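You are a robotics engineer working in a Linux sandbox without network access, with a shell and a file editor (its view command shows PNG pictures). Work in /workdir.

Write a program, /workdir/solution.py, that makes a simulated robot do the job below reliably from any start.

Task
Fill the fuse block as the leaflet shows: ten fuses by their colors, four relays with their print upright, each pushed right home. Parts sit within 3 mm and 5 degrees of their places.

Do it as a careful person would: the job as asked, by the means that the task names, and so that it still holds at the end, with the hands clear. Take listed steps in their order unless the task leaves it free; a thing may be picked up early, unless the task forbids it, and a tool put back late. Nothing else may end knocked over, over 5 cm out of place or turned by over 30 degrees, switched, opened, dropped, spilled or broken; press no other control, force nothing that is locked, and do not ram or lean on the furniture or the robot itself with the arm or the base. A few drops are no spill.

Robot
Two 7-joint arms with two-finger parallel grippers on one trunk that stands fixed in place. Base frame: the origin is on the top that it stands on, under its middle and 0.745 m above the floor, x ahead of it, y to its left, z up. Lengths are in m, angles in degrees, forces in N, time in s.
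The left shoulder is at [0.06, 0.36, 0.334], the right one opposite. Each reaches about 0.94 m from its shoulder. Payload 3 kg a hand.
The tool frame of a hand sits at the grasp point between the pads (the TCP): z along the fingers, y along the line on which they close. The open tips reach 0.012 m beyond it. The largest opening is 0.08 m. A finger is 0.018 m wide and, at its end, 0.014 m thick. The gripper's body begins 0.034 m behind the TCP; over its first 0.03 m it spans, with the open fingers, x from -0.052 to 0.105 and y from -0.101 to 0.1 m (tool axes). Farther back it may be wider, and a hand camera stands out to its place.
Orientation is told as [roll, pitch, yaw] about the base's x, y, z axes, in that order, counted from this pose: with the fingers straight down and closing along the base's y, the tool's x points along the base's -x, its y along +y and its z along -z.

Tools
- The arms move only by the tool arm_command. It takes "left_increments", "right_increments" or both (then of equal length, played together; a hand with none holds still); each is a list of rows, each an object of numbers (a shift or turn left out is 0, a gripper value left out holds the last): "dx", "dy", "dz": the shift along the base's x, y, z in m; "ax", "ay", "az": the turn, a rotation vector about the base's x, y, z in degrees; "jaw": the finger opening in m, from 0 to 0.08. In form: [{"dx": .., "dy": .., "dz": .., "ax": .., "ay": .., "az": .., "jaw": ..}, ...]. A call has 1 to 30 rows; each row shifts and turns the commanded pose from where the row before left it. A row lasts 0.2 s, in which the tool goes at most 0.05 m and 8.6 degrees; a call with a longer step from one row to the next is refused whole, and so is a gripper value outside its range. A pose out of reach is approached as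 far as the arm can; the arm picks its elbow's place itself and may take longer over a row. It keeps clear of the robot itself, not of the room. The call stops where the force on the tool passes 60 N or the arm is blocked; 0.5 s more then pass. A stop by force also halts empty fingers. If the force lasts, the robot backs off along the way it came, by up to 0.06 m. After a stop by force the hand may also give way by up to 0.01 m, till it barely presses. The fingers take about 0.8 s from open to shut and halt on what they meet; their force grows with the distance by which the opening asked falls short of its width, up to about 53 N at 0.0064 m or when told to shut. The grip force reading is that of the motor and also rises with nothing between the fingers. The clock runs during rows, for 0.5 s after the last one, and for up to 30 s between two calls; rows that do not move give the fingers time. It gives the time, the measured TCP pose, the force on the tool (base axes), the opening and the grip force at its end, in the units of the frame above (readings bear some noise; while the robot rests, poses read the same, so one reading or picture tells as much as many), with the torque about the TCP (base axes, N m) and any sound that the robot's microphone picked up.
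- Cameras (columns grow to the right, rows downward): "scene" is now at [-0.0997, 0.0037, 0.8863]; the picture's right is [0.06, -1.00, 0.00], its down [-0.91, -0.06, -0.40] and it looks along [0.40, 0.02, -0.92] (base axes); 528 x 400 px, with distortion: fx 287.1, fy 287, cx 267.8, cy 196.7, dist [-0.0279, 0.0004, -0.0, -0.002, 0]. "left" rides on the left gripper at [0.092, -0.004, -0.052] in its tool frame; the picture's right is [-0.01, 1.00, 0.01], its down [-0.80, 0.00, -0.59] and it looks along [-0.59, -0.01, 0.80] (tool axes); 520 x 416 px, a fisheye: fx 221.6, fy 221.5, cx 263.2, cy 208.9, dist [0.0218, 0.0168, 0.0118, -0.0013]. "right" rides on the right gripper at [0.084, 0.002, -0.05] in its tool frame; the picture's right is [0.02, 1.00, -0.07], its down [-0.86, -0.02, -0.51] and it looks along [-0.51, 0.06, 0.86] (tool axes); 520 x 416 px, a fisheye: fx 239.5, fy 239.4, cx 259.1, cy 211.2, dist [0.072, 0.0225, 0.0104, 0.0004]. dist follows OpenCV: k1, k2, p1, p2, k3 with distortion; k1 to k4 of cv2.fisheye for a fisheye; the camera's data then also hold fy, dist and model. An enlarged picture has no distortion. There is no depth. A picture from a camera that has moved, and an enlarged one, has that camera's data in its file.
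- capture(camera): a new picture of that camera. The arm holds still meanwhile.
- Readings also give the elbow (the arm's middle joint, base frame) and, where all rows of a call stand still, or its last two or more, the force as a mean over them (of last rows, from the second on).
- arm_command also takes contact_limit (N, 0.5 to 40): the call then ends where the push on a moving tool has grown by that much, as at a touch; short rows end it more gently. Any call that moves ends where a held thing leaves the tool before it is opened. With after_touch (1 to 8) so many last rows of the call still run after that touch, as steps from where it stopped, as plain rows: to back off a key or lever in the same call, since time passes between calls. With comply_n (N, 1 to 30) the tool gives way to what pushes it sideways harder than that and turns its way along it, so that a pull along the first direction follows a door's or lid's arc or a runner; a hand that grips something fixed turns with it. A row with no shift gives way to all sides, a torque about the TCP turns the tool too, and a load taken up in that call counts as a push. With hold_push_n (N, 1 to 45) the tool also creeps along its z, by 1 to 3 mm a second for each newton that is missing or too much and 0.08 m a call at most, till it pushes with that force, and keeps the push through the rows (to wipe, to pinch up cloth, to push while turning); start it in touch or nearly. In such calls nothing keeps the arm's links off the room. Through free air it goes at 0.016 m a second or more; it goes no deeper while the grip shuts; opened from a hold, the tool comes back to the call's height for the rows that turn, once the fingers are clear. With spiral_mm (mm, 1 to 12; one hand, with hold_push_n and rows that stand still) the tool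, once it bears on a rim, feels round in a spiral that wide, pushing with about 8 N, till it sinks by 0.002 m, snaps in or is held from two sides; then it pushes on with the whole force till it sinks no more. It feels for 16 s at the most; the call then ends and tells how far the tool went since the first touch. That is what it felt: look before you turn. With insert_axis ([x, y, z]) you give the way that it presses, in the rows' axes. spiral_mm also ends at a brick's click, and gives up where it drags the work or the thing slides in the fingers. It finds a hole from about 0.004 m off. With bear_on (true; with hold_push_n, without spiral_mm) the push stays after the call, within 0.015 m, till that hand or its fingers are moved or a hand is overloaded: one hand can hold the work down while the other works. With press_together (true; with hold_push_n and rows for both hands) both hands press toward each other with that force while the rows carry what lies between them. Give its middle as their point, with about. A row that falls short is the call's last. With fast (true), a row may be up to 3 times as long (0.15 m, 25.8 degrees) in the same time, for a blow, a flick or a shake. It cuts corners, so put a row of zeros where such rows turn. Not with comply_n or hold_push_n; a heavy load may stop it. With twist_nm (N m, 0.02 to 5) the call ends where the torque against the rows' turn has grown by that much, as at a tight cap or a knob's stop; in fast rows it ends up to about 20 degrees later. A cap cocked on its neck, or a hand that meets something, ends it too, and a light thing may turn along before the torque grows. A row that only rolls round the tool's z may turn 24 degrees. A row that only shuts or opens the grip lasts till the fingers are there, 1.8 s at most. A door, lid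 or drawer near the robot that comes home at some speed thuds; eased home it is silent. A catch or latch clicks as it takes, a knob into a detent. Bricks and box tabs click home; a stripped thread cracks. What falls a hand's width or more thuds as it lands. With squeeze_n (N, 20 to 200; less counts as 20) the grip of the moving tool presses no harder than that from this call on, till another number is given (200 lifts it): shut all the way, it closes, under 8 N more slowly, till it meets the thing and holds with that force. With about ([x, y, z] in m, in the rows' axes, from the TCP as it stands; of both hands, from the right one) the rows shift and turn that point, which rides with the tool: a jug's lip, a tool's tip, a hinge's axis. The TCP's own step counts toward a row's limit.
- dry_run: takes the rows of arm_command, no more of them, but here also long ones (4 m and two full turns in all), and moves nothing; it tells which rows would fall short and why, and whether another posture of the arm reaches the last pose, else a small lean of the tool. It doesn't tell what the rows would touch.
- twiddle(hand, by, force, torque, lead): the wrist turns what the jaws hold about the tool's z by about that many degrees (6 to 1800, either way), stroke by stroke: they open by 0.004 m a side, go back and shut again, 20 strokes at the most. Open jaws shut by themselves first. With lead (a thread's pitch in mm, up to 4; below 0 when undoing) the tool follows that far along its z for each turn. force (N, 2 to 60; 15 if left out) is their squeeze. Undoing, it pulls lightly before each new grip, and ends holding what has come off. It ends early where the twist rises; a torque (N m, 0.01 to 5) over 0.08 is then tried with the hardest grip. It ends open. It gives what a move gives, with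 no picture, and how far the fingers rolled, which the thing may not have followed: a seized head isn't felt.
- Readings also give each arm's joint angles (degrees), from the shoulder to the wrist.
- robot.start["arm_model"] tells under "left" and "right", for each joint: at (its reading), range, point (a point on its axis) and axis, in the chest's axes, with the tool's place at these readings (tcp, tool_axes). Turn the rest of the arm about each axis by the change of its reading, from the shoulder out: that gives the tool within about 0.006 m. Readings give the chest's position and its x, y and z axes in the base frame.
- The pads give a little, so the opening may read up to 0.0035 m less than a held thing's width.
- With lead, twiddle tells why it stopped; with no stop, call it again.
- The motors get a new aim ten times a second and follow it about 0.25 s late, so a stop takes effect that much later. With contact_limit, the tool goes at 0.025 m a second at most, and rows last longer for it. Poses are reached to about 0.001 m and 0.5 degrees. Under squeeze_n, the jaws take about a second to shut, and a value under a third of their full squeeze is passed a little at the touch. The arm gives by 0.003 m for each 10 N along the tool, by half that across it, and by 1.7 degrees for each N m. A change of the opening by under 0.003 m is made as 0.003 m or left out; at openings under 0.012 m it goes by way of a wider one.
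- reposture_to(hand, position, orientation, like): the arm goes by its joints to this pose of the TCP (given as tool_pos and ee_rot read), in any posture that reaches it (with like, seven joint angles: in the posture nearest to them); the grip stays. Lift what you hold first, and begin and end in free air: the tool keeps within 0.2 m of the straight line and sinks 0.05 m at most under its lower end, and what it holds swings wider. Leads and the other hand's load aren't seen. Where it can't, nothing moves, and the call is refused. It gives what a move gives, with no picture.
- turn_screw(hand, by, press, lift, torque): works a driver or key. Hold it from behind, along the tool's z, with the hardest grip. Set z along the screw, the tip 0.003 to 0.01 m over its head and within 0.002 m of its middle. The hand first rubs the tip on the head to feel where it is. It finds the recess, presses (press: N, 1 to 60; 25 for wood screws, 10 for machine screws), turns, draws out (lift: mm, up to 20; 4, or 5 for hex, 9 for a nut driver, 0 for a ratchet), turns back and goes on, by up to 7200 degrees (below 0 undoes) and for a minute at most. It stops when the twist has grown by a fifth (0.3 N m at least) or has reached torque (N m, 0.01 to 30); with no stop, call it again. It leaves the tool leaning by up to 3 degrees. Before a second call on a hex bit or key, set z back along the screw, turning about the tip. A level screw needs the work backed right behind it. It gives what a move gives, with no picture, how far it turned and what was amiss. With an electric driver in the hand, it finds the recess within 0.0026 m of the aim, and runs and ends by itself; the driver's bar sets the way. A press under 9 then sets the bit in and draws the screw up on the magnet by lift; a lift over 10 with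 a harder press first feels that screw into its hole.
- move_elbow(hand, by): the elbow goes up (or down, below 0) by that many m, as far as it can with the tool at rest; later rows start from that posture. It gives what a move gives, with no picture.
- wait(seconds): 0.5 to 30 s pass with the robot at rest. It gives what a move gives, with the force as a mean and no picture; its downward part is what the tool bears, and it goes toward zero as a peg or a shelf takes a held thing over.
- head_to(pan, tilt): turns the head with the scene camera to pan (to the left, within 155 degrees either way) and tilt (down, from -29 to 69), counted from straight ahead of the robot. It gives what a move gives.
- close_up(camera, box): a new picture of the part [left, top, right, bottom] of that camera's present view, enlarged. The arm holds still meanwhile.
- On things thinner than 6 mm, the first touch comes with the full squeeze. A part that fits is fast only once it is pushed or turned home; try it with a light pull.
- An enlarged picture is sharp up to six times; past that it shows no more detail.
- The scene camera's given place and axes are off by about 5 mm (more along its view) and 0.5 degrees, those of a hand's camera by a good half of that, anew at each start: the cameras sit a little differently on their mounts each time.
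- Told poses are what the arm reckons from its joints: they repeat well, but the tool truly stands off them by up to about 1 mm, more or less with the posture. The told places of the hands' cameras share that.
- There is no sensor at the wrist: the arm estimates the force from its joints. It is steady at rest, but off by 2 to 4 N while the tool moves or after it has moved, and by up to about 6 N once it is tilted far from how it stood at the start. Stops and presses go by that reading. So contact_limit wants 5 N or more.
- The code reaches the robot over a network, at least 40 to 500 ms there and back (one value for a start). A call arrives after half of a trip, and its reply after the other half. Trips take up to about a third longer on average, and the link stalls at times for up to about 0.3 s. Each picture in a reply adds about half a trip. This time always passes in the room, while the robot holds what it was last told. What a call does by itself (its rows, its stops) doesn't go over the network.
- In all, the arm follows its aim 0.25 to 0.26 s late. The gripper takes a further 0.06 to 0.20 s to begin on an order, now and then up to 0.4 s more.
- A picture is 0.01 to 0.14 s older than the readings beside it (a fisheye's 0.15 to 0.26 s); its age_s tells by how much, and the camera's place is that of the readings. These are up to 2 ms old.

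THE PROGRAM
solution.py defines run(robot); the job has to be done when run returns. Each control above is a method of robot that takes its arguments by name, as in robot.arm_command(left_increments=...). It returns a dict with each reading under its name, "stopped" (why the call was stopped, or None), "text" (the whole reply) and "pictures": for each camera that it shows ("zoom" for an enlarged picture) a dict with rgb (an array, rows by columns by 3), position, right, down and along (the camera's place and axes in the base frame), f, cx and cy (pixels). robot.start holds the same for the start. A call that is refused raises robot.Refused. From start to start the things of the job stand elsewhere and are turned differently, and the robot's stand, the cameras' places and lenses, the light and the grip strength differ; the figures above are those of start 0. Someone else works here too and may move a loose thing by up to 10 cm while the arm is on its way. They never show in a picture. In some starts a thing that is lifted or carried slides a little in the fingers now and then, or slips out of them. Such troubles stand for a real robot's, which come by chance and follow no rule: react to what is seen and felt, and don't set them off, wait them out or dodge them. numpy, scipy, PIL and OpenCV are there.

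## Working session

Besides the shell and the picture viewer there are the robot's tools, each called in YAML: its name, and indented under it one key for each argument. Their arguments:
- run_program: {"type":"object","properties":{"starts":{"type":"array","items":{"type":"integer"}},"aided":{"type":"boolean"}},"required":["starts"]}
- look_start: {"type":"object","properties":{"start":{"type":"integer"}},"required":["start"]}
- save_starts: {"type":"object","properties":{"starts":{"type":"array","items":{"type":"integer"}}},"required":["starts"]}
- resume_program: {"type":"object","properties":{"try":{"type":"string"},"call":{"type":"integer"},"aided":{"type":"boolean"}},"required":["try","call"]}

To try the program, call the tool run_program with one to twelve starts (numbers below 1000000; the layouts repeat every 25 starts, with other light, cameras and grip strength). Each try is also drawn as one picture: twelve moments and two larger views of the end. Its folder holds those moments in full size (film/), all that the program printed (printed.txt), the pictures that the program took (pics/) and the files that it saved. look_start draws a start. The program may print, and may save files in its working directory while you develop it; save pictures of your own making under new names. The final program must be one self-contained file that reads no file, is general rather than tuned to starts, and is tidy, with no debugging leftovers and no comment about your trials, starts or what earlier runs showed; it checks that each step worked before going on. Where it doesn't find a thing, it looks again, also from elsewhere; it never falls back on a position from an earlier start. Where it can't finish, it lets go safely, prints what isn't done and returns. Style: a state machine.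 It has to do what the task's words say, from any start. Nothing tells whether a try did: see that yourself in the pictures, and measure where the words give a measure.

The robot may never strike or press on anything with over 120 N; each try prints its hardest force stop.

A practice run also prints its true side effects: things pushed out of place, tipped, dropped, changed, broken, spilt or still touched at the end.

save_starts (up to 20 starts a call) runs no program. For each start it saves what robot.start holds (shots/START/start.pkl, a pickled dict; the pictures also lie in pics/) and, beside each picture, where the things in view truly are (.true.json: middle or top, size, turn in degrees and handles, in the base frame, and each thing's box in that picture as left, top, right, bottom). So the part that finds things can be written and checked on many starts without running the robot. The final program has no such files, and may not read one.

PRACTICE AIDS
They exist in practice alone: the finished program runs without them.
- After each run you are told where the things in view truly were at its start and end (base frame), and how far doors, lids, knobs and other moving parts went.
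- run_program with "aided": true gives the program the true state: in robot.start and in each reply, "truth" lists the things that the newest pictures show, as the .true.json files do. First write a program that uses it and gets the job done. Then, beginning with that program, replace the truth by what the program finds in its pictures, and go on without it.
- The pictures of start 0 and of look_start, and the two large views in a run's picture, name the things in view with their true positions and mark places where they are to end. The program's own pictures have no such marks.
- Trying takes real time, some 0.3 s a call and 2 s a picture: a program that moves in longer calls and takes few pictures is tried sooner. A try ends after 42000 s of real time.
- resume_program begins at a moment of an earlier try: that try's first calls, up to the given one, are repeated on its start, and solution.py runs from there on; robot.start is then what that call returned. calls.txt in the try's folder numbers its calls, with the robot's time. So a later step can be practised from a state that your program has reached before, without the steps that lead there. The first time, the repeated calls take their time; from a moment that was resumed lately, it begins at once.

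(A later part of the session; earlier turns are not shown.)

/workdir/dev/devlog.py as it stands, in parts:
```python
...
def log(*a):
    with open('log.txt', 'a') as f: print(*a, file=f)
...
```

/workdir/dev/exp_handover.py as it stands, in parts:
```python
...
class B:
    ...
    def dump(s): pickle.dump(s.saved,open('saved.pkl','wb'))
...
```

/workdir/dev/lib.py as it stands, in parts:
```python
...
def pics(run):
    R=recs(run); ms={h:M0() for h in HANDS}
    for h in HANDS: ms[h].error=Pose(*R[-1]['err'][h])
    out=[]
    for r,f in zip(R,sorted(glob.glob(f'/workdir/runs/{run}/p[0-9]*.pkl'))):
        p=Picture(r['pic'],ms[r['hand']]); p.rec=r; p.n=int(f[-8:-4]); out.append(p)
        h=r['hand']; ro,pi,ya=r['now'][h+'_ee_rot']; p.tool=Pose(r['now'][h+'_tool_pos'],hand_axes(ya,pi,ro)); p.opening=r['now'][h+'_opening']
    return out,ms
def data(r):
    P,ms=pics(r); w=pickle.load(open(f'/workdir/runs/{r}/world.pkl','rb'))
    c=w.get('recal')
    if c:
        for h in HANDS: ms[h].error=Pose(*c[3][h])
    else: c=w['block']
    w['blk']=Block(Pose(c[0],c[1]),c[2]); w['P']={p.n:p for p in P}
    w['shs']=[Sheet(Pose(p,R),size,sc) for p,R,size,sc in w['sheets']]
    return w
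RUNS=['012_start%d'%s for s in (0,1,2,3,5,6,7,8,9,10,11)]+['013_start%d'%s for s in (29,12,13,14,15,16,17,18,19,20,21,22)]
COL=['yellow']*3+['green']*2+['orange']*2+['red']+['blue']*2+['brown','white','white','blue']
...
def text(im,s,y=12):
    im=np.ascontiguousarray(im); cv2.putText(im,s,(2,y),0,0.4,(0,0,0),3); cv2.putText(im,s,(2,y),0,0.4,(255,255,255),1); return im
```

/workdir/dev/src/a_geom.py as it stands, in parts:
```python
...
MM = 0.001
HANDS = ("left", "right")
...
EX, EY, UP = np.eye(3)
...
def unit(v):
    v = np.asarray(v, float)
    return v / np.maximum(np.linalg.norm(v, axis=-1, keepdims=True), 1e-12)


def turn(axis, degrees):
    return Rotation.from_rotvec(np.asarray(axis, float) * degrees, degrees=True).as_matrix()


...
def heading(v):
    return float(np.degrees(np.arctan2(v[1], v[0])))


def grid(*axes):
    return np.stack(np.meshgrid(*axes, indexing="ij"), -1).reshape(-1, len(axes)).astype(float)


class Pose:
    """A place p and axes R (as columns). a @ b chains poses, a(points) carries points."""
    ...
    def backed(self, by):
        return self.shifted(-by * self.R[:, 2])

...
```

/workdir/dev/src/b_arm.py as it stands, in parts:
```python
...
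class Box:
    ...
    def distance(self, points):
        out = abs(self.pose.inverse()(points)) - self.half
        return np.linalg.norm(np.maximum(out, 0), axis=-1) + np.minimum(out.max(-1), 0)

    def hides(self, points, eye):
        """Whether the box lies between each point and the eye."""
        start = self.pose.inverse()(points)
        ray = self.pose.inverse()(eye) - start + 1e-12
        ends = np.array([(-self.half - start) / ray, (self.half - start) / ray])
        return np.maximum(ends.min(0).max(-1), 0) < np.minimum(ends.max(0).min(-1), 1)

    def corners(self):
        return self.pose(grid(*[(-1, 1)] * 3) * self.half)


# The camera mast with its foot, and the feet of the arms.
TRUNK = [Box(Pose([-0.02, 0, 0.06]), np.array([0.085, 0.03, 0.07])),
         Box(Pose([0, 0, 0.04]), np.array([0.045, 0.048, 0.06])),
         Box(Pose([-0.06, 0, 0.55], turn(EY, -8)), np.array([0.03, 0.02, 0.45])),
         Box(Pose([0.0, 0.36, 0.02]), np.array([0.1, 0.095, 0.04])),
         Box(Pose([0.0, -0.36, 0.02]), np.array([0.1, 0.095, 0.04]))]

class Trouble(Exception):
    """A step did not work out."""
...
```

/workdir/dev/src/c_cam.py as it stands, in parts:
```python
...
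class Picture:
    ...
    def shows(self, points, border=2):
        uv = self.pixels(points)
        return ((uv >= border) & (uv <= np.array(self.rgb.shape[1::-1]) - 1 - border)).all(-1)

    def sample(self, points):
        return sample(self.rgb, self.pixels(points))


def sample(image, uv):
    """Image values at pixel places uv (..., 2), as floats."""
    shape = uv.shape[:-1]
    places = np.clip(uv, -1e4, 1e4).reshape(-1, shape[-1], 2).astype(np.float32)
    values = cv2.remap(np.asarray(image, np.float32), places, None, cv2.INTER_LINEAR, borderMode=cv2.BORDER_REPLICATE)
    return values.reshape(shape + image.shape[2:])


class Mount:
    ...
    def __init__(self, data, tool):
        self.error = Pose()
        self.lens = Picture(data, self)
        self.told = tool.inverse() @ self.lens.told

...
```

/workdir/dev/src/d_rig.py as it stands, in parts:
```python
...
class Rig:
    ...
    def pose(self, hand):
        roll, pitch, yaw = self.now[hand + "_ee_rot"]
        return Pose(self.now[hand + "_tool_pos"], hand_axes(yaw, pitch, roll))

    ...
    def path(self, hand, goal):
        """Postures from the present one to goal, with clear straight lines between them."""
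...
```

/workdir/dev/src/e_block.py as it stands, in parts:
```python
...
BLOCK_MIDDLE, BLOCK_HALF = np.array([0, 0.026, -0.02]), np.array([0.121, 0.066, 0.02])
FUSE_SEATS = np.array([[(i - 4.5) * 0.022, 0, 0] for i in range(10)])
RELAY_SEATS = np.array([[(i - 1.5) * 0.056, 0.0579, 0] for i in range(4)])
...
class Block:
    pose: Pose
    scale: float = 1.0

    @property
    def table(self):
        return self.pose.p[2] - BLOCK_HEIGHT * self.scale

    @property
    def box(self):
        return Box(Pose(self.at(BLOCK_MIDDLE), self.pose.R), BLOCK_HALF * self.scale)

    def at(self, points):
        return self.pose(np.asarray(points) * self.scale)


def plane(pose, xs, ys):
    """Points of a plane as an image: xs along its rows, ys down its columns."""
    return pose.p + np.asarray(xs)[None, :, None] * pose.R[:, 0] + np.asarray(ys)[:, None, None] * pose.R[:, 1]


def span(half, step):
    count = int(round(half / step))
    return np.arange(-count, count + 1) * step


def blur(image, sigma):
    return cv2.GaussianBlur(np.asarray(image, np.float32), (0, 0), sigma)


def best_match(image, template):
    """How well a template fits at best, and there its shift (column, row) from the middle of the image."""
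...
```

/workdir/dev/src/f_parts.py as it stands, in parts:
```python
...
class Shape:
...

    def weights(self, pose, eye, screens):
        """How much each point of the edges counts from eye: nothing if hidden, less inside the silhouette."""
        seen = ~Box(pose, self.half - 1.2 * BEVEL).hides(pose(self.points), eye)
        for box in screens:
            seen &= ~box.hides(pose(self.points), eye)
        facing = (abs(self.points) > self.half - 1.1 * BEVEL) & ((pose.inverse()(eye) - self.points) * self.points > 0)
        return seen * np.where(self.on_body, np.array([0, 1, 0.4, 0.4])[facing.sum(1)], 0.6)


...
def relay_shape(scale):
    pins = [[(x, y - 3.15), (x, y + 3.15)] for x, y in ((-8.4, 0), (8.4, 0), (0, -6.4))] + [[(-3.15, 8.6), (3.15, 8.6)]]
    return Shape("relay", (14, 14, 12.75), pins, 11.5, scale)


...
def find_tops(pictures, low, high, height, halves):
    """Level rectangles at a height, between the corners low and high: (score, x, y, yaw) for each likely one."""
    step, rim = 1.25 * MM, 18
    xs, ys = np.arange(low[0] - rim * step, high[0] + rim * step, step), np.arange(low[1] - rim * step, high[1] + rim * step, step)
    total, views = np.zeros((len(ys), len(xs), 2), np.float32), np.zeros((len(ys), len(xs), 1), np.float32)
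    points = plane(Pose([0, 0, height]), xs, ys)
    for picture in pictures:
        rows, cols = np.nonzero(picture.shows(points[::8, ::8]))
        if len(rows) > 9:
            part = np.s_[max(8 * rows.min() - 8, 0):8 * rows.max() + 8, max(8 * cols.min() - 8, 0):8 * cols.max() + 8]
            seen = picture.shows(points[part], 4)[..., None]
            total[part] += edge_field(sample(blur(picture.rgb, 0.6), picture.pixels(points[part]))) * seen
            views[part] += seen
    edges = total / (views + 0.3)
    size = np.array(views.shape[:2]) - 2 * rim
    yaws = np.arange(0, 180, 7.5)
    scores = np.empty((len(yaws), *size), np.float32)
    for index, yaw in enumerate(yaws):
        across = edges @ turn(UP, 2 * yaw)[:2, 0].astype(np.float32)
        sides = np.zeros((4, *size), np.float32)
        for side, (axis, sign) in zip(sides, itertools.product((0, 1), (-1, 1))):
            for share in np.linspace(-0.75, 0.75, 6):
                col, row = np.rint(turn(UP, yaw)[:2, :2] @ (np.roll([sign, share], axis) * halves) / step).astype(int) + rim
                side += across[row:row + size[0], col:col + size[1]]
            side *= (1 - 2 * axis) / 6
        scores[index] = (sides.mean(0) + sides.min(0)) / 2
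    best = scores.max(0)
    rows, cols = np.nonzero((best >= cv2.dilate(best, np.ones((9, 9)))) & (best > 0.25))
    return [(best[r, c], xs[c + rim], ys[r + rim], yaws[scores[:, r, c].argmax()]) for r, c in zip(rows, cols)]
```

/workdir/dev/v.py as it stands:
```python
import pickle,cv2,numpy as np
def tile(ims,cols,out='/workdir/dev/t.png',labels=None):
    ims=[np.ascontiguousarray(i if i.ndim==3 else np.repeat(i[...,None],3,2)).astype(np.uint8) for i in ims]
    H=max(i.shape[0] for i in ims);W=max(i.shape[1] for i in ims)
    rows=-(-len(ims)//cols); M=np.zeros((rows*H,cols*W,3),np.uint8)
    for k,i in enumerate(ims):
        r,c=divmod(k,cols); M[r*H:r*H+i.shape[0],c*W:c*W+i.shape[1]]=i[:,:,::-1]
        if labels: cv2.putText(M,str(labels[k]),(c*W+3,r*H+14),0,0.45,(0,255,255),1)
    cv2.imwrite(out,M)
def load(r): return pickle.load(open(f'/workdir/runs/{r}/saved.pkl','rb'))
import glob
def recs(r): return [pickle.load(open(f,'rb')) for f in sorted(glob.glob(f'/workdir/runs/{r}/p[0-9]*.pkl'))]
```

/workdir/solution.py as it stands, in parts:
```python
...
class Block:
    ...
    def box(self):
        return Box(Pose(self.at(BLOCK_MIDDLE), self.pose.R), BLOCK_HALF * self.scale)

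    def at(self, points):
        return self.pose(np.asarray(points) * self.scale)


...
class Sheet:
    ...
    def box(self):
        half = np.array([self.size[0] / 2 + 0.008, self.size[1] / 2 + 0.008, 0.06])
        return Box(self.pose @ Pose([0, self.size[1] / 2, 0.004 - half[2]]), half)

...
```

View /workdir/dev/t.png

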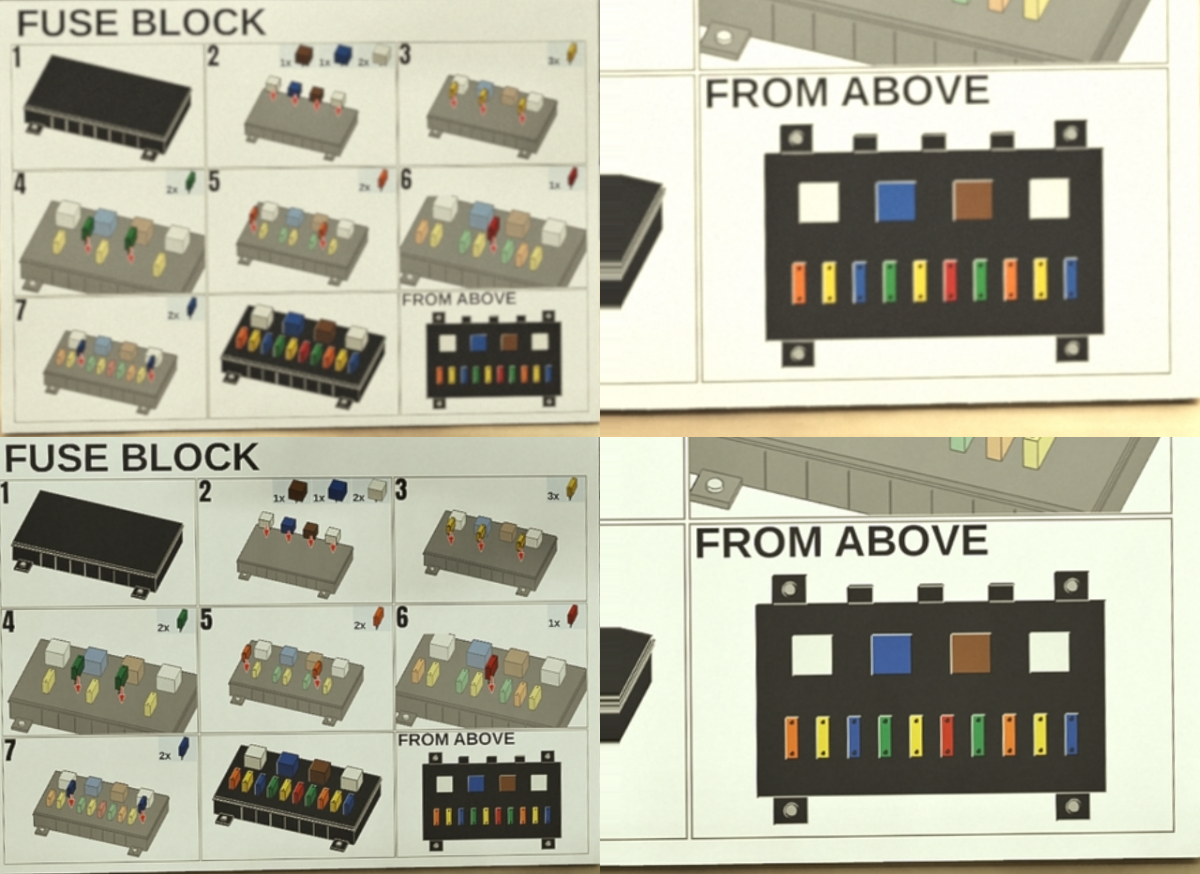

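```bash
cd /workdir/dev; cat > src/g_scene.py <<'E'


# ---------------------------------------------------------------- colours, and what the leaflet says

@dataclass
class Seat:
    kind: str
    place: np.ndarray
    colour: np.ndarray
    step: int = 0


def chroma(rgb):
    """Colours as points in a plane: grey at the origin, the hue as the direction."""
    r, g, b = np.moveaxis(np.asarray(rgb, float), -1, 0)
    return np.stack([r - (g + b) / 2, 0.866 * (g - b)], -1) / (np.max(rgb, -1, keepdims=True) + 15)


def colour_gap(a, b):
    a, b = (v / max(np.linalg.norm(v), 0.25) for v in (a, b))
    return float(((a - b) ** 2).sum())


def on_white(image):
    """A picture of paper, scaled so that the paper is white."""
    return image * 240 / np.percentile(image.reshape(-1, 3), 80, axis=0)


def blobs(mask, least):
    """The pixels (row, column) of each patch of a mask, largest patch first."""
    labels, _ = ndimage.label(mask)
    patches = [np.argwhere(labels[part] == index + 1) + [part[0].start, part[1].start]
               for index, part in enumerate(ndimage.find_objects(labels))]
    return sorted((patch for patch in patches if len(patch) >= least), key=len, reverse=True)


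def read_plan(picture, sheet):
    """The seats with their colours, from the leaflet's view from above."""
    image = blur(on_white(picture.sample(sheet.part(*PLAN_PANEL, step=0.3 * MM))), 1)
    dark = image.max(-1) < np.percentile(image.max(-1), 12) + 38
    shapes = blobs(ndimage.binary_fill_holes(dark) & ~dark, 120)[:14]
    shapes = [s for row in (shapes[:4], shapes[4:]) for s in sorted(row, key=lambda s: s[:, 1].mean())]
    places = np.vstack([RELAY_SEATS, FUSE_SEATS])
    if len(shapes) == len(places):
        model, middles = places + UP, np.array([s.mean(0) for s in shapes])
        if abs(model @ np.linalg.lstsq(model, middles, rcond=None)[0] - middles).max() < 6:
            return [Seat("relay" if place[1] else "fuse", place, np.median(chroma(image[tuple(shape.T)]), 0))
                    for place, shape in zip(places, shapes)]
    raise Trouble("the leaflet's plan can't be read")


def read_steps(picture, sheet, seats):
    """Give each seat the step whose panel has its part as the icon at the top right. Returns the seats in order."""
    image = blur(on_white(picture.sample(sheet.part(0, 0, 1, 1, step=0.7 * MM))), 0.7)
    colours = chroma(image)
    patches = blobs((np.linalg.norm(colours, axis=-1) > 0.25) & (image.min(-1) < 130), 40)
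    icons = {}
    for step in range(1, 7):
        corner = np.array([0.12 + 0.295 * (step // 3), 0.31 + 0.325 * (step % 3)]) * image.shape[:2]
        off = [np.linalg.norm((patch.mean(0) - corner) / [25, 75]) for patch in patches]
        if min(off, default=np.inf) > 1:
            raise Trouble("the leaflet's steps can't be read")
        patch = patches[np.argmin(off)]
        narrow, long = np.linalg.eigvalsh(np.cov(patch.T))
        icons[step] = ("relay" if narrow > 0.5 * long else "fuse", np.median(colours[tuple(patch.T)], 0))
    for seat in seats:
        seat.step = min(icons, key=lambda step: 9 * (icons[step][0] != seat.kind) + colour_gap(icons[step][1], seat.colour))
    if len({seat.step for seat in seats}) < len(icons):
        raise Trouble("the leaflet's steps don't match its plan")
    return sorted(seats, key=lambda seat: seat.step)
E
sed -i 's/^SHEET_SIZE, SHEET_LEAN = .*/&\nPLAN_PANEL = (0.62, 0.66, 1.02, 1.0)/' src/e_block.py
cat > t11.py <<'E'
from lib import *
for r in RUNS:
    w=data(r); s=min(w['shs'],key=lambda s:s.pose.p[1]); a,b=[w['P'][n] for n in w['marks']['leaf']]
    try:
        S=read_plan(b,s); print(r[9:],*[int(heading(x.colour)) if np.linalg.norm(x.colour)>.15 else 'w%.2f'%np.linalg.norm(x.colour) for x in S[:10]],end=' | ')
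        read_steps(a,s,S); print(''.join(str(x.step) for x in S))
    except Trouble as e: print(r,e)
E
python t11.py
```

```text
0 w0.02 -137 22 w0.02 18 49 -137 123 49 3 | 11114263253426
1 w0.04 -135 23 w0.04 18 47 -135 125 48 5 | 11114263253426
2 w0.02 -137 21 w0.02 16 47 -135 127 48 3 | 11114263253426
3 w0.04 -140 23 w0.05 19 49 -139 119 51 4 | 012_start3 the leaflet's steps can't be read
5 w0.03 -138 19 w0.03 14 46 -135 120 47 1 | 11114263253426
6 w0.02 -142 17 w0.02 11 45 -141 126 46 -3 | 11114263253426
7 w0.02 -141 17 w0.02 13 46 -141 118 47 -1 | 11114263253426
8 w0.02 -135 25 w0.02 23 52 -134 126 52 8 | 11114263253426
9 w0.02 -140 16 w0.02 14 47 -138 121 48 -2 | 11114263253426
10 w0.03 -136 21 w0.02 16 49 -136 126 49 3 | 11114263253426
11 w0.02 -139 22 w0.03 16 48 -138 121 48 2 | 11114263253426
29 w0.02 -135 23 w0.03 18 50 -133 128 50 4 | 013_start29 the leaflet's steps can't be read
12 w0.02 -139 19 w0.02 13 45 -138 130 46 0 | 11114263253426
13 w0.02 -138 22 w0.03 18 49 -139 121 50 2 | 11114263253426
14 w0.02 -137 19 w0.02 16 48 -136 120 48 1 | 11114263253426
15 w0.02 -135 21 w0.02 17 49 -134 129 48 3 | 11114263253426
16 w0.02 -142 13 w0.02 10 44 -140 120 45 -5 | 11114263253426
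17 w0.02 -137 18 w0.02 14 47 -136 129 47 0 | 11114263253426
18 w0.03 -143 15 w0.03 10 44 -142 116 44 -4 | 11114263253426
19 w0.02 -136 21 w0.03 16 47 -134 124 47 3 | 11114263253426
20 w0.02 -136 23 w0.02 18 49 -135 133 50 3 | 11114263253426
21 w0.03 -138 19 w0.03 15 47 -136 118 47 1 | 11114263253426
22 w0.01 -138 16 w0.01 12 46 -137 130 46 -2 | 11114263253426
```

```bash
cd /workdir/dev; cat > t12.py <<'E'
from lib import *
A=[]
for r in RUNS:
    w=data(r); sheet=min(w['shs'],key=lambda s:s.pose.p[1]); picture,b=[w['P'][n] for n in w['marks']['leaf']]
    image = blur(on_white(picture.sample(sheet.part(0, 0, 1.05, 1, step=0.7 * MM))), 0.7)
    colours = chroma(image)
    patches = blobs((np.linalg.norm(colours, axis=-1) > 0.25) & (image.min(-1) < 130), 20); o=[]
    for step in range(1, 7):
        corner = np.array([0.12 + 0.295 * (step // 3), (0.31 + 0.325 * (step % 3))/1.05]) * image.shape[:2]
        off = [np.linalg.norm((patch.mean(0) - corner) / [25, 75]) for patch in patches]
        p=patches[np.argmin(off)]; e=np.linalg.eigvalsh(np.cov(p.T)); o.append([*(p.mean(0)-corner),len(p),100*e[0]/e[1],heading(np.median(colours[tuple(p.T)], 0))])
    A.append(o)
A=np.array(A).astype(int); print(A.min(0),A.max(0),A[3],A[11],sep='\n')
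E
python t12.py
```

```text
[[   0  -49  192   70 -142]
 [  -3   -9   90   15   37]
 [  -4   -5   36   10  117]
 [  -5   -6   96   15    6]
 [  -6   -8   75   14   -5]
 [  -8   -7   53   11 -144]]
[[   7  -26  300   79 -132]
 [   8   10  150   20   45]
 [   6   11  107   15  137]
 [   4   13  154   19   18]
 [   7   12  143   17    8]
 [   6   13  104   16 -129]]
[[   1  -39  206   75 -136]
 [   0   -5   93   17   44]
 [  -1    4   36   12  123]
 [  -3    1   96   16   12]
 [  -5   -4   79   15    2]
 [  -5    5   53   14 -136]]
[[   3  -39  205   73 -132]
 [   0   -6   90   17   43]
 [  -1    2   38   13  128]
 [  -1    0   96   15   14]
 [  -3   -5   75   14    3]
 [  -3    2   58   12 -132]]
```

```bash
cd /workdir/dev; python - <<'E'
import re
s=open('src/g_scene.py').read()
s=s.replace("sheet.part(0, 0, 1, 1, step=0.7 * MM)","sheet.part(0, 0, 1.05, 1, step=0.7 * MM)").replace("> 0.25) & (image.min(-1) < 130), 40)","> 0.2) & (image.min(-1) < 130), 25)").replace("0.31 + 0.325 * (step % 3)]","0.297 + 0.31 * (step % 3)]")
s+='''

# ---------------------------------------------------------------- the table

class Ground:
    """A map of the table between the corners low and high: where it is bare, and how high unknown things may be."""
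    STEP = 2.5 * MM

    def __init__(self, pictures, low, high, table, known):
        self.low, self.table = np.array(low), table
        xs, ys = (np.arange(a, b, self.STEP) for a, b in zip(low, high))
        self.points = plane(Pose([0, 0, table + 0.01]), xs, ys)
        layers = np.full((len(pictures), *self.points.shape), np.inf, np.float32)
        for layer, picture in zip(layers, pictures):
            seen = picture.shows(self.points)
            layer[seen] = np.log(picture.sample(self.points)[seen] / picture.mount.white + 10)
        views = np.isfinite(layers).sum(0, keepdims=True)
        image = np.nan_to_num(np.take_along_axis(np.sort(layers, 0), views // 2, 0)[0], posinf=0)
        taken = np.any([box.hides(self.points - 0.01 * UP, 50 * UP) for box in known], 0)
        wood = ~taken
        for _ in range(5):
            off = image - np.median(image[wood], 0)
            spread = np.cov(off[wood].T) + 0.1 ** 2 + 0.015 ** 2 * np.eye(3)
            strange = np.sqrt((off @ np.linalg.inv(spread) * off).sum(-1))
            wood = ~taken & (strange < np.percentile(strange[~taken], 60))
        bare = ndimage.binary_opening(strange < 4.5, iterations=2)
        top = cv2.fillConvexPoly(np.zeros(bare.shape, np.uint8), cv2.convexHull(blobs(bare, 1)[0][:, ::-1].astype(np.int32)), 1)
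        things = ndimage.binary_erosion(top, iterations=4) & ~bare & ~ndimage.binary_dilation(taken, iterations=6)
        self.heights = np.zeros(bare.shape, np.float32)
        for patch in blobs(ndimage.binary_opening(things), 6)[::-1]:
            outline = cv2.convexHull(patch[:, ::-1].astype(np.int32))
            width = min(cv2.minAreaRect(outline)[1]) * self.STEP
            cv2.fillConvexPoly(self.heights, outline, min(1.2 * width, 0.06))
        self.heights = cv2.dilate(self.heights, np.ones((5, 5)))
        self.room = ndimage.distance_transform_edt(np.pad((bare | taken) & (top > 0) & (self.heights == 0), 1))[1:-1, 1:-1] * self.STEP
        self.image = image
'''
open('src/g_scene.py','w').write(s)
s=open('src/f_parts.py').read()
s=s.replace("    step, rim = 1.25 * MM, 18\n","    step = 1.25 * MM\n    rim = int(np.hypot(*halves) / step) + 2\n").replace("yaws = np.arange(0, 180, 7.5)","yaws = np.linspace(0, 180, int(2 * max(halves) / step) + 2, endpoint=False)")
open('src/f_parts.py','w').write(s)
s=open('src/c_cam.py').read()
s=s.replace("        self.error = Pose()\n        self.lens","        self.error, self.white = Pose(), np.ones(3)\n        self.lens")
open('src/c_cam.py','w').write(s)
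s=open('lib.py').read()
s=s.replace("    return w\n","""    for h in HANDS:
        o=[]
        for n,sl,px in w.get('seen',[]):
            p=w['P'][n]
            if p.rec['hand']==h: c=p.sample(w['blk'].at(plane(Pose(),span(0.108,0.0005),span(0.008,0.0005)-0.025))).reshape(-1,3); c=c[c.max(1)<245].mean(0); o.append(c/c.mean())
        ms[h].white=np.mean(o,0) if o else np.ones(3)
    return w
""",1)
open('lib.py','w').write(s)
E
python t11.py | awk '{print $NF}' | sort | uniq -c
cat > t13.py <<'E'
from lib import *
res=pickle.load(open('res0.pkl','rb'))+pickle.load(open('res1.pkl','rb'))
ims=[]
for r in RUNS[int(sys.argv[1])::2]:
    w=data(r); b=w['blk']; ps=[w['P'][n] for n in w['marks']['survey'] if w['P'][n].k is None]
    low=[0.03,b.pose.p[1]-0.45]; high=[0.6,b.pose.p[1]+0.65]; known=[b.box]+TRUNK+[s.box for s in w['shs']]+[Box(Pose([0.03,0.36*s,-0.01]),np.array([0.125,0.095,0.01])) for s in (1,-1)]
    t=time.time(); o=[]
    for name,half in (('rack',(64,58)),('holder',(48,52))):
        half=np.array(half)*MM*b.scale; c=sorted(find_tops(ps,low,high,b.table+0.018*b.scale,half),reverse=True)
        tr=[x for x in w['truth'] if name in x['name']]; sec=[x[0] for x in c if np.hypot(x[1]-c[0][1],x[2]-c[0][2])>0.04]
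        o.append('%.2f/%.2f e%.1f'%(c[0][0],max(sec,default=0),min([1000*np.hypot(*(np.array(x['centre'][:2])-c[0][1:3])) for x in tr],default=-1)))
        known.append(Box(Pose([c[0][1],c[0][2],b.table+.009],turn(UP,c[0][3])),np.r_[half,.009]))
    for x in res:
        if x['r']==r:
            sh=(fuse_shape if 'fuse' in x['t']['name'] else relay_shape)(b.scale); known.append(Box(Pose(*x['q']).backed(sh.pin_length/2),sh.half+[0,0,sh.pin_length/2]))
    t1=time.time(); g=Ground(ps,low,high,b.table,known); print(r[9:],*o,'%.1f %.1f'%(t1-t,time.time()-t1))
    im=(np.exp(g.image)-10).clip(0,255); im[g.heights>0]=im[g.heights>0]*0.4+np.outer(g.heights[g.heights>0]/0.06,[150,0,0])+[0,0,150]; im[(g.room>0.01)&(g.room<0.014)]=[0,255,255]
    ims.append(text(im.transpose(1,0,2)[::-1,::-1].astype(np.uint8),r))
tile(ims,3,out='t%s.png'%sys.argv[1])
E
python t13.py 0 & python t13.py 1; wait
```

```text
     22 11114263253426
      1 plan
1 0.73/0.28 e-1.0 0.72/0.28 e0.7 1.7 0.5
3 0.67/0.33 e-1.0 0.73/0.25 e0.3 1.6 0.5
6 0.69/0.27 e-1.0 0.64/0.27 e0.5 1.4 0.5
8 0.65/0.34 e-1.0 0.53/0.29 e0.6 1.4 0.5
10 0.72/0.33 e-1.0 0.62/0.27 e378.9 1.5 0.5
29 0.70/0.28 e-1.0 0.66/0.26 e444.2 1.5 0.5
13 0.76/0.00 e-1.0 0.74/0.26 e0.7 1.4 0.5
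15 0.63/0.36 e-1.0 0.71/0.27 e0.6 1.5 0.5
17 0.67/0.36 e-1.0 0.70/0.27 e0.8 1.5 0.5
19 0.71/0.33 e-1.0 0.68/0.31 e1.5 1.6 0.5
21 0.66/0.36 e-1.0 0.57/0.00 e0.3 1.7 0.5
0 0.57/0.34 e-1.0 0.50/0.31 e451.1 1.9 0.5
2 0.72/0.29 e-1.0 0.77/0.27 e0.9 1.7 0.5
5 0.60/0.28 e-1.0 0.83/0.32 e1.1 1.6 0.5
7 0.68/0.32 e-1.0 0.64/0.00 e0.8 1.4 0.5
9 0.61/0.31 e-1.0 0.65/0.25 e1.0 1.5 0.5
11 0.72/0.29 e-1.0 0.85/0.25 e0.2 1.6 0.5
12 0.63/0.33 e-1.0 0.66/0.29 e435.4 1.5 0.5
14 0.62/0.43 e-1.0 0.72/0.26 e0.6 1.6 0.5
16 0.78/0.29 e-1.0 0.63/0.28 e429.8 1.4 0.5
18 0.68/0.28 e-1.0 0.73/0.30 e0.3 1.6 0.5
20 0.76/0.31 e-1.0 0.70/0.26 e0.5 1.7 0.5
22 0.66/0.28 e-1.0 0.70/0.30 e0.9 1.6 0.5
```

View /workdir/dev/t0.png

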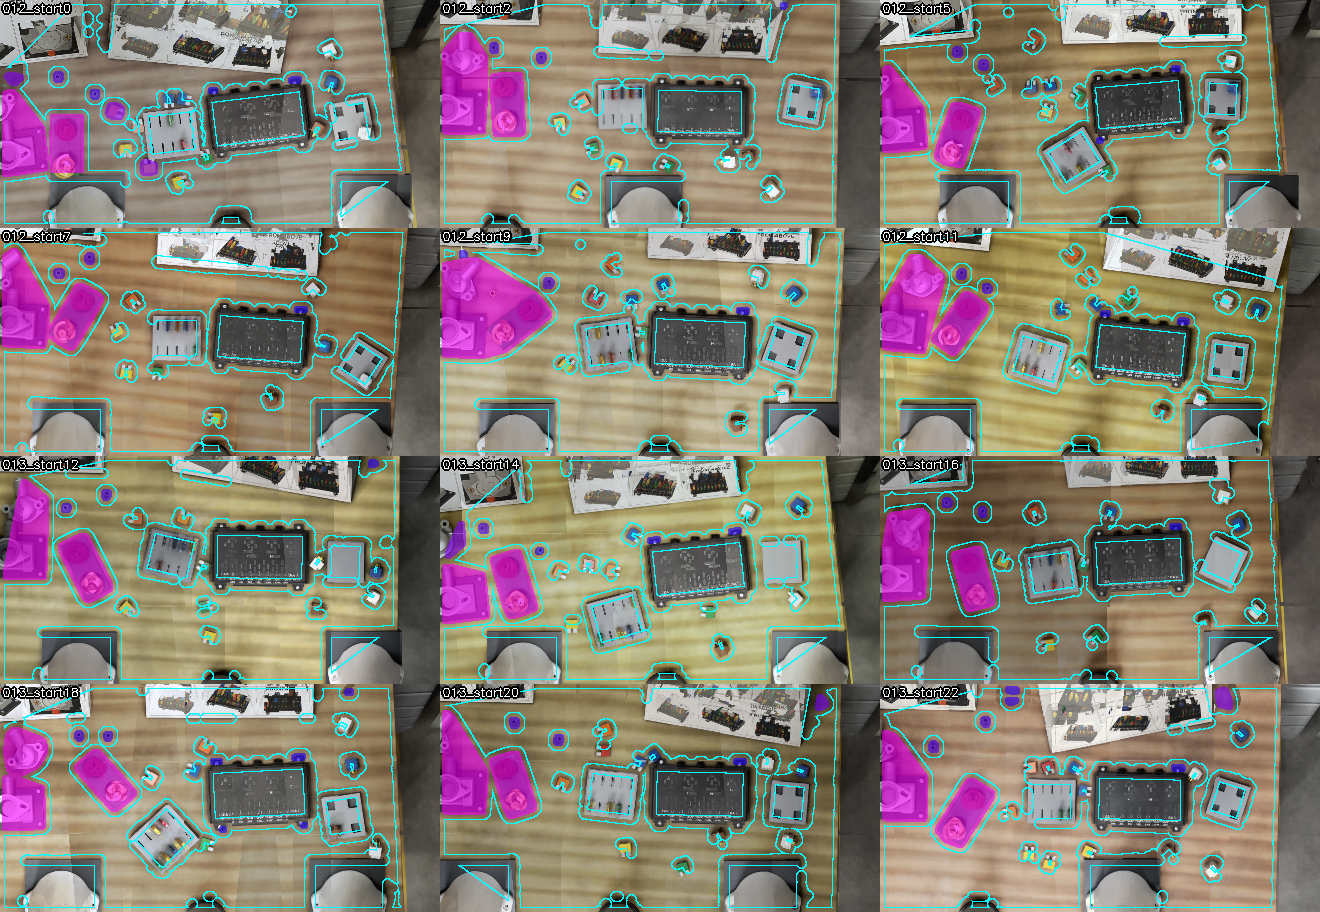

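```bash
cd /workdir/dev
python t11.py | grep plan; cat > t14.py <<'E'
from lib import *
res=pickle.load(open('res0.pkl','rb'))+pickle.load(open('res1.pkl','rb'))
ims=[]; D=[]
for r in RUNS:
    w=data(r); b=w['blk']; sh=relay_shape(b.scale)
    for x in res:
        if x['r']==r and 'relay' in x['t']['name']:
            q=Pose(*x['q']); ps=[w['P'][n] for n in w['marks']['look'][x['i']]]
            p=max(ps,key=lambda p:unit(p.pose.p-q.p)@q.R[:,2]); c=unit(p.pose.p-q.p)@q.R[:,2]
            if c>0.4:
                s=span(1,0.025)*sh.half[0]; im=p.sample(plane(q.backed(-sh.half[2]),s,-s)); D.append((c,im))
D.sort(key=lambda d:-d[0]); pickle.dump(D,open('tops.pkl','wb'))
tile([cv2.resize(d[1],(122,122)) for d in D][:33],11)
E
python t14.py
```

```text
0 w0.02 -137 22 w0.02 18 49 -137 123 49 3 | 012_start0 the leaflet's steps don't match its plan
```

View /workdir/dev/t.png

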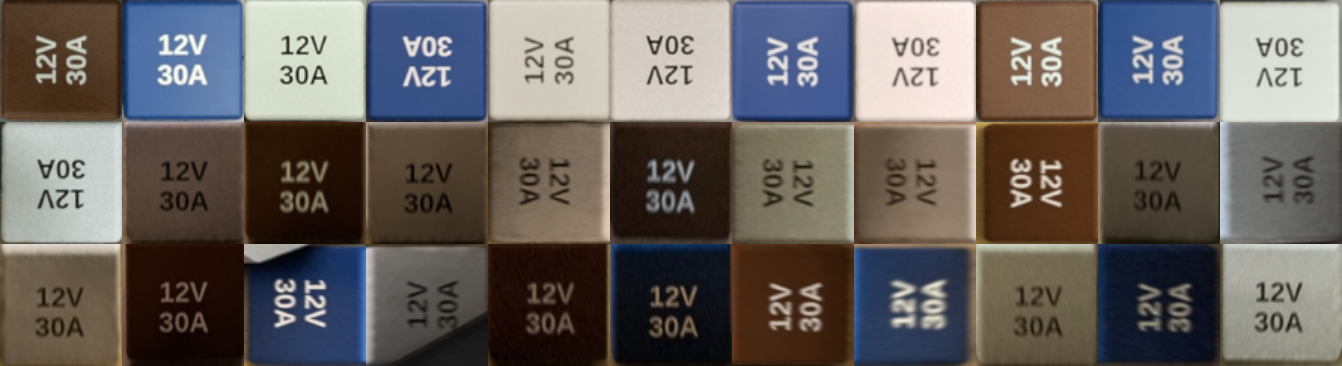

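```bash
cd /workdir/dev; cat >> src/f_parts.py <<'E'


def upright_print(pictures, shape, pose):
    """The relay's pose turned so that its print stands upright along y, or None if the print can't be read."""
    lines = []
    for words in ("12V", "30A"):
        ink = cv2.putText(np.zeros((160, 320), np.uint8), words, (20, 130), cv2.FONT_HERSHEY_SIMPLEX, 4, 255, 12)
        x, y, w, h = cv2.boundingRect(ink)
        lines.append(np.pad(cv2.resize(ink[y:y + h, x:x + w], (33, 14), interpolation=cv2.INTER_AREA), 3))
    template, across = blur(np.vstack(lines), 0.8), span(0.8, 0.025) * shape.half[0]
    turns = [pose @ Pose(R=turn(UP, 90 * quarter)) for quarter in range(4)]
    scores = np.zeros(4)
    for picture, (index, guess), sign in itertools.product(pictures, enumerate(turns), (1, -1)):
        if unit(picture.pose.p - guess([0, 0, shape.half[2]])) @ guess.R[:, 2] > 0.25:
            face = picture.sample(plane(guess.backed(-shape.half[2]), across, -across)).mean(-1)
            scores[index] = max(scores[index], best_match(sign * blur(face, 0.6), template)[0])
    second, best = np.sort(scores)[-2:]
    DBG.append((best, second))
    return turns[scores.argmax()] if best > 0.6 and best > second + 0.1 else None
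E
cat > t14.py <<'E'
from lib import *
import lib; lib.DBG=DBG=[]
res=pickle.load(open('res0.pkl','rb'))+pickle.load(open('res1.pkl','rb'))
D=[]
for r in RUNS:
    w=data(r); b=w['blk']; sh=relay_shape(b.scale)
    for x in res:
        if x['r']==r and 'relay' in x['t']['name']:
            q=Pose(*x['q']); ps=[w['P'][n] for n in w['marks']['look'][x['i']]]
            q=upright_print(ps,sh,q)
            if q:
                p=max(ps,key=lambda p:unit(p.pose.p-q.p)@q.R[:,2]); s=span(1,0.025)*sh.half[0]; D.append(p.sample(plane(q.backed(-sh.half[2]),s,-s)))
print(*['%d/%d'%(100*a,100*b) for a,b in sorted(DBG) if a>0])
w=data(RUNS[0]); sheet=min(w['shs'],key=lambda s:s.pose.p[1]); picture,b=[w['P'][n] for n in w['marks']['leaf']]
tile(D,14); a=cv2.imread('t.png'); im=on_white(picture.sample(sheet.part(0, 0, 1.05, 1, step=0.7 * MM))).clip(0,255); cv2.imwrite('t.png',np.hstack([a,cv2.resize(im[...,::-1],(a.shape[0]*3//2,a.shape[0]))]))
E
python t14.py; sed -i '/DBG.append/d' src/f_parts.py; python -c "import cv2;print(cv2.__version__)"
```

```text
60/29 61/34 67/34 67/36 69/37 69/39 69/41 69/36 69/38 70/40 70/40 70/40 70/37 70/41 71/48 71/40 71/38 72/47 72/39 72/41 72/40 72/40 72/39 72/48 72/41 72/40 72/43 72/38 73/44 73/46 73/48 73/41 73/38 73/46 73/39 73/44 73/48 74/41 74/42 74/45 75/44 75/47 75/47 75/47 75/42 75/45 76/46 76/45 76/46 76/46 76/44 76/45 76/45 76/46 77/46 77/45 77/45 78/47 78/46
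4.12.0[ WARN:0@1.815] global loadsave.cpp:1063 imwrite_ Unsupported depth image for selected encoder is fallbacked to CV_8U.
```

View /workdir/dev/t.png

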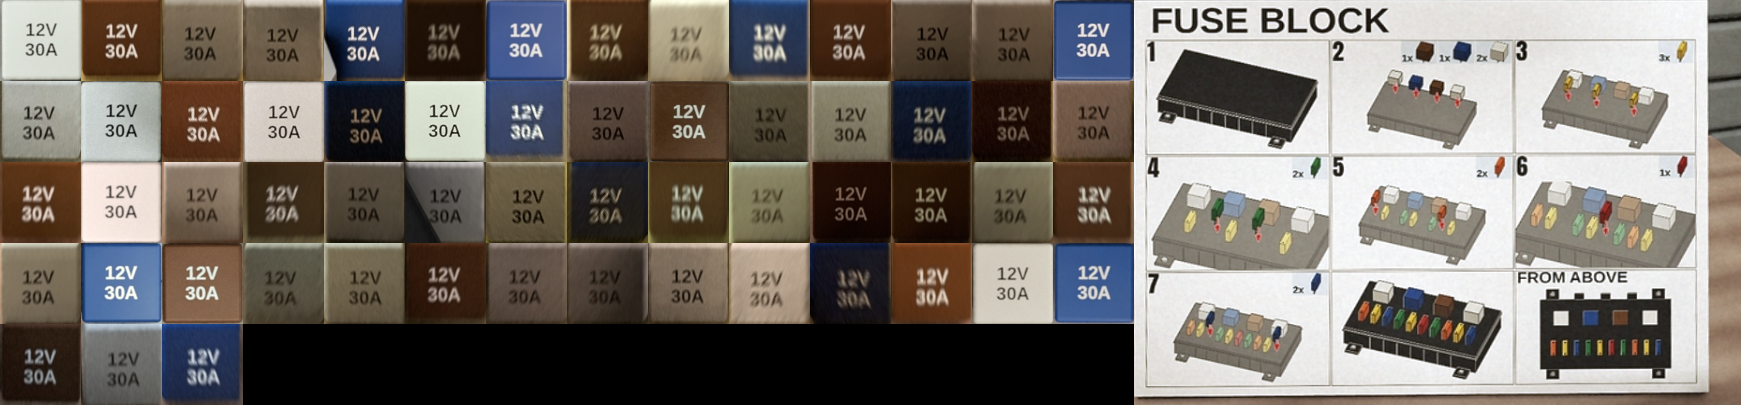

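```bash
cd /workdir/dev; python - <<'E'
s=open('src/f_parts.py').read()
s=s.replace("best > 0.6 and best > second + 0.1","best > 0.52 and best > second + 0.15")
s=s.replace('''    def weights(self, pose, eye, screens):''','''    def boxes(self, pose):
        """The room that the body and the pins take up."""
        pins = Box(pose.backed(self.half[2] + self.pin_length / 2), np.r_[self.pin_half, self.pin_length / 2])
        return [Box(pose, self.half), pins]

    def lowest(self, pose):
        return min(box.corners()[:, 2].min() for box in self.boxes(pose))

    def weights(self, pose, eye, screens):''')
open('src/f_parts.py','w').write(s)
s=open('src/g_scene.py').read()
a=s.index("        off = [np.linalg.norm((patch.mean(0)"); b=s.index("        narrow, long")
s=s[:a]+'''        patch = next((p for p in patches if len(p) < 700 and np.linalg.norm((p.mean(0) - corner) / [22, 60]) < 1), None)
        if patch is None:
            raise Trouble("the leaflet's steps can't be read")
'''+s[b:]
s=s.replace("0.297 + 0.31 * (step % 3)]","0.27 + 0.31 * (step % 3)]")
s=s[:s.index("class Ground:")]+'''RACKS = np.array([[64, 58, 9], [48, 52, 9]]) * MM


def find_racks(pictures, low, high, block):
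    """The two slabs in which fuses and relays may stand."""
    racks = []
    for half in RACKS * block.scale:
        score, x, y, yaw = max(find_tops(pictures, low, high, block.table + 2 * half[2], half[:2]), default=[0] * 4)
        if score > 0.38:
            racks.append(Box(Pose([x, y, block.table + half[2]], turn(UP, yaw)), half + MM * np.array([1, 1, 0])))
    return racks


def map_table(pictures, low, high, table, known):
    """Boxes round whatever isn't bare wood or one of the known boxes, and points well inside the table's top."""
    step = 2.5 * MM
    points = plane(Pose([0, 0, table + 0.01]), *(np.arange(a, b, step) for a, b in zip(low, high)))
    layers = np.full((len(pictures), *points.shape), np.inf, np.float32)
    for layer, picture in zip(layers, pictures):
        seen = picture.shows(points)
        layer[seen] = np.log(picture.sample(points)[seen] / picture.mount.white + 10)
    views = np.isfinite(layers).sum(0, keepdims=True)
    image = np.nan_to_num(np.take_along_axis(np.sort(layers, 0), views // 2, 0)[0], posinf=0)
    taken = np.any([box.hides(points - 0.01 * UP, 50 * UP) for box in known], 0)
    taken = ndimage.binary_dilation(taken, iterations=6)
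    wood = ~taken
    for _ in range(5):
        off = image - np.median(image[wood], 0)
        spread = np.cov(off[wood].T) + 0.1 ** 2 + 0.015 ** 2 * np.eye(3)
        strange = np.sqrt((off @ np.linalg.inv(spread) * off).sum(-1))
        wood = ~taken & (strange < np.percentile(strange[~taken], 60))
    bare = ndimage.binary_opening(strange < 4.5, iterations=2)
    outline = cv2.convexHull(blobs(bare, 1)[0][:, ::-1].astype(np.int32))
    inside = ndimage.distance_transform_edt(np.pad(cv2.fillConvexPoly(np.zeros(bare.shape, np.uint8), outline, 1), 1))[1:-1, 1:-1]
    clutter = []
    for patch in blobs(ndimage.binary_opening((inside > 4) & ~bare & ~taken), 6):
        height = min(1.2 * step * min(cv2.minAreaRect(patch.astype(np.int32))[1]), 0.058)
        for strip in np.array_split(points[tuple(patch.T)], 1 + np.ptp(patch[:, 0]) // 8):
            middle, half = (strip.min(0) + strip.max(0)) / 2, np.ptp(strip, axis=0) / 2 + 4 * MM
            clutter.append(Box(Pose([*middle[:2], table]), np.array([*half[:2], height])))
    return clutter, points[::4, ::4][inside[::4, ::4] * step > 0.07]
'''
open('src/g_scene.py','w').write(s)
s=open('src/e_block.py').read()
s=s.replace('''    @property
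    def box(self):
        return Box(Pose(self.at(BLOCK_MIDDLE), self.pose.R), BLOCK_HALF * self.scale)
''','''    @property
    def boxes(self):
        """The body, the four lugs and the three cable stubs."""
        pieces = [(BLOCK_MIDDLE, BLOCK_HALF + [2 * MM, 2 * MM, 0])]
        pieces += [(BLOCK_MIDDLE + [x, y, -0.016], [0.012, 0.011, 0.004]) for x, y in grid((-0.098, 0.098), (-0.076, 0.076))]
        pieces += [(BLOCK_MIDDLE + [x, 0.072, -0.005], [0.01, 0.008, 0.015]) for x in (-0.049, 0, 0.049)]
        return [Box(Pose(self.at(middle), self.pose.R), np.array(half) * self.scale) for middle, half in pieces]
''')
open('src/e_block.py','w').write(s)
s=open('src/b_arm.py').read()
s=s.replace('''# The camera mast with its foot, and the feet of the arms.''','''def box_gaps(poses, pieces, boxes):
    """For a body made of boxes (pieces), at each of some poses: at least this far it is from the other boxes."""
    R = np.array([pose.R for pose in poses])
    middles = np.array([pose([piece.pose.p for piece in pieces]) for pose in poses])
    halves = np.array([piece.half for piece in pieces])
    gaps = np.full(len(poses), 0.05)
    for box in boxes:
        near = np.flatnonzero((box.distance(middles) - np.linalg.norm(halves, axis=1)).min(1) < gaps)
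        own = R[near].transpose(0, 2, 1)
        crossed = unit(np.cross(own[:, :, None], box.pose.R.T) + 1e-9).reshape(-1, 9, 3)
        axes = np.hstack([own, np.broadcast_to(box.pose.R.T, own.shape), crossed])
        apart = abs(axes @ (middles[near] - box.pose.p).transpose(0, 2, 1))
        apart -= abs(axes @ R[near]) @ halves.T + abs(axes @ box.pose.R) @ box.half[:, None]
        gaps[near] = np.minimum(gaps[near], apart.max(1).min(1))
    return gaps


# The camera mast with its foot, and the feet of the arms with their plates.''')
s=s.replace('''         Box(Pose([0.0, 0.36, 0.02]), np.array([0.1, 0.095, 0.04])),
         Box(Pose([0.0, -0.36, 0.02]), np.array([0.1, 0.095, 0.04]))]''','''         *(Box(Pose([0.0, y, 0.02]), np.array([0.1, 0.095, 0.04])) for y in (0.36, -0.36)),
         *(Box(Pose([0.03, y, -0.02]), np.array([0.125, 0.092, 0.02])) for y in (0.36, -0.36))]''')
open('src/b_arm.py','w').write(s)
E
python t11.py | awk '{print $NF}' | sort | uniq -c; python - <<'E'
import pickle,glob,json
for r in ('012_start0','012_start3','012_start7','013_start16'):
    w=pickle.load(open(f'/workdir/runs/{r}/world.pkl','rb')); print(r,w['recal'][0][2]-0.0403*w['recal'][2])
E
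python - <<'E'
import sys; sys.path.insert(0,'/workdir/dev')
from v import *
S=load('009_start0'); print(S.keys())
tile([cv2.resize(v[0]['rgb'],(300,300)) for k,v in S.items() if 'scene' not in k],5,labels=[k for k in S if 'scene' not in k])
E
```

```text
     23 11114263253426
012_start0 -0.005092252031246136
012_start3 -0.009011011448753228
012_start7 -4.55887247209491e-05
013_start16 -0.0029996557906115523
dict_keys(['right_pre', 'left_give', 'right_scene', 'right_has', 'in', 'left_pre', 'right_give', 'left_scene', 'left_has', 'stand', 'drag'])
```

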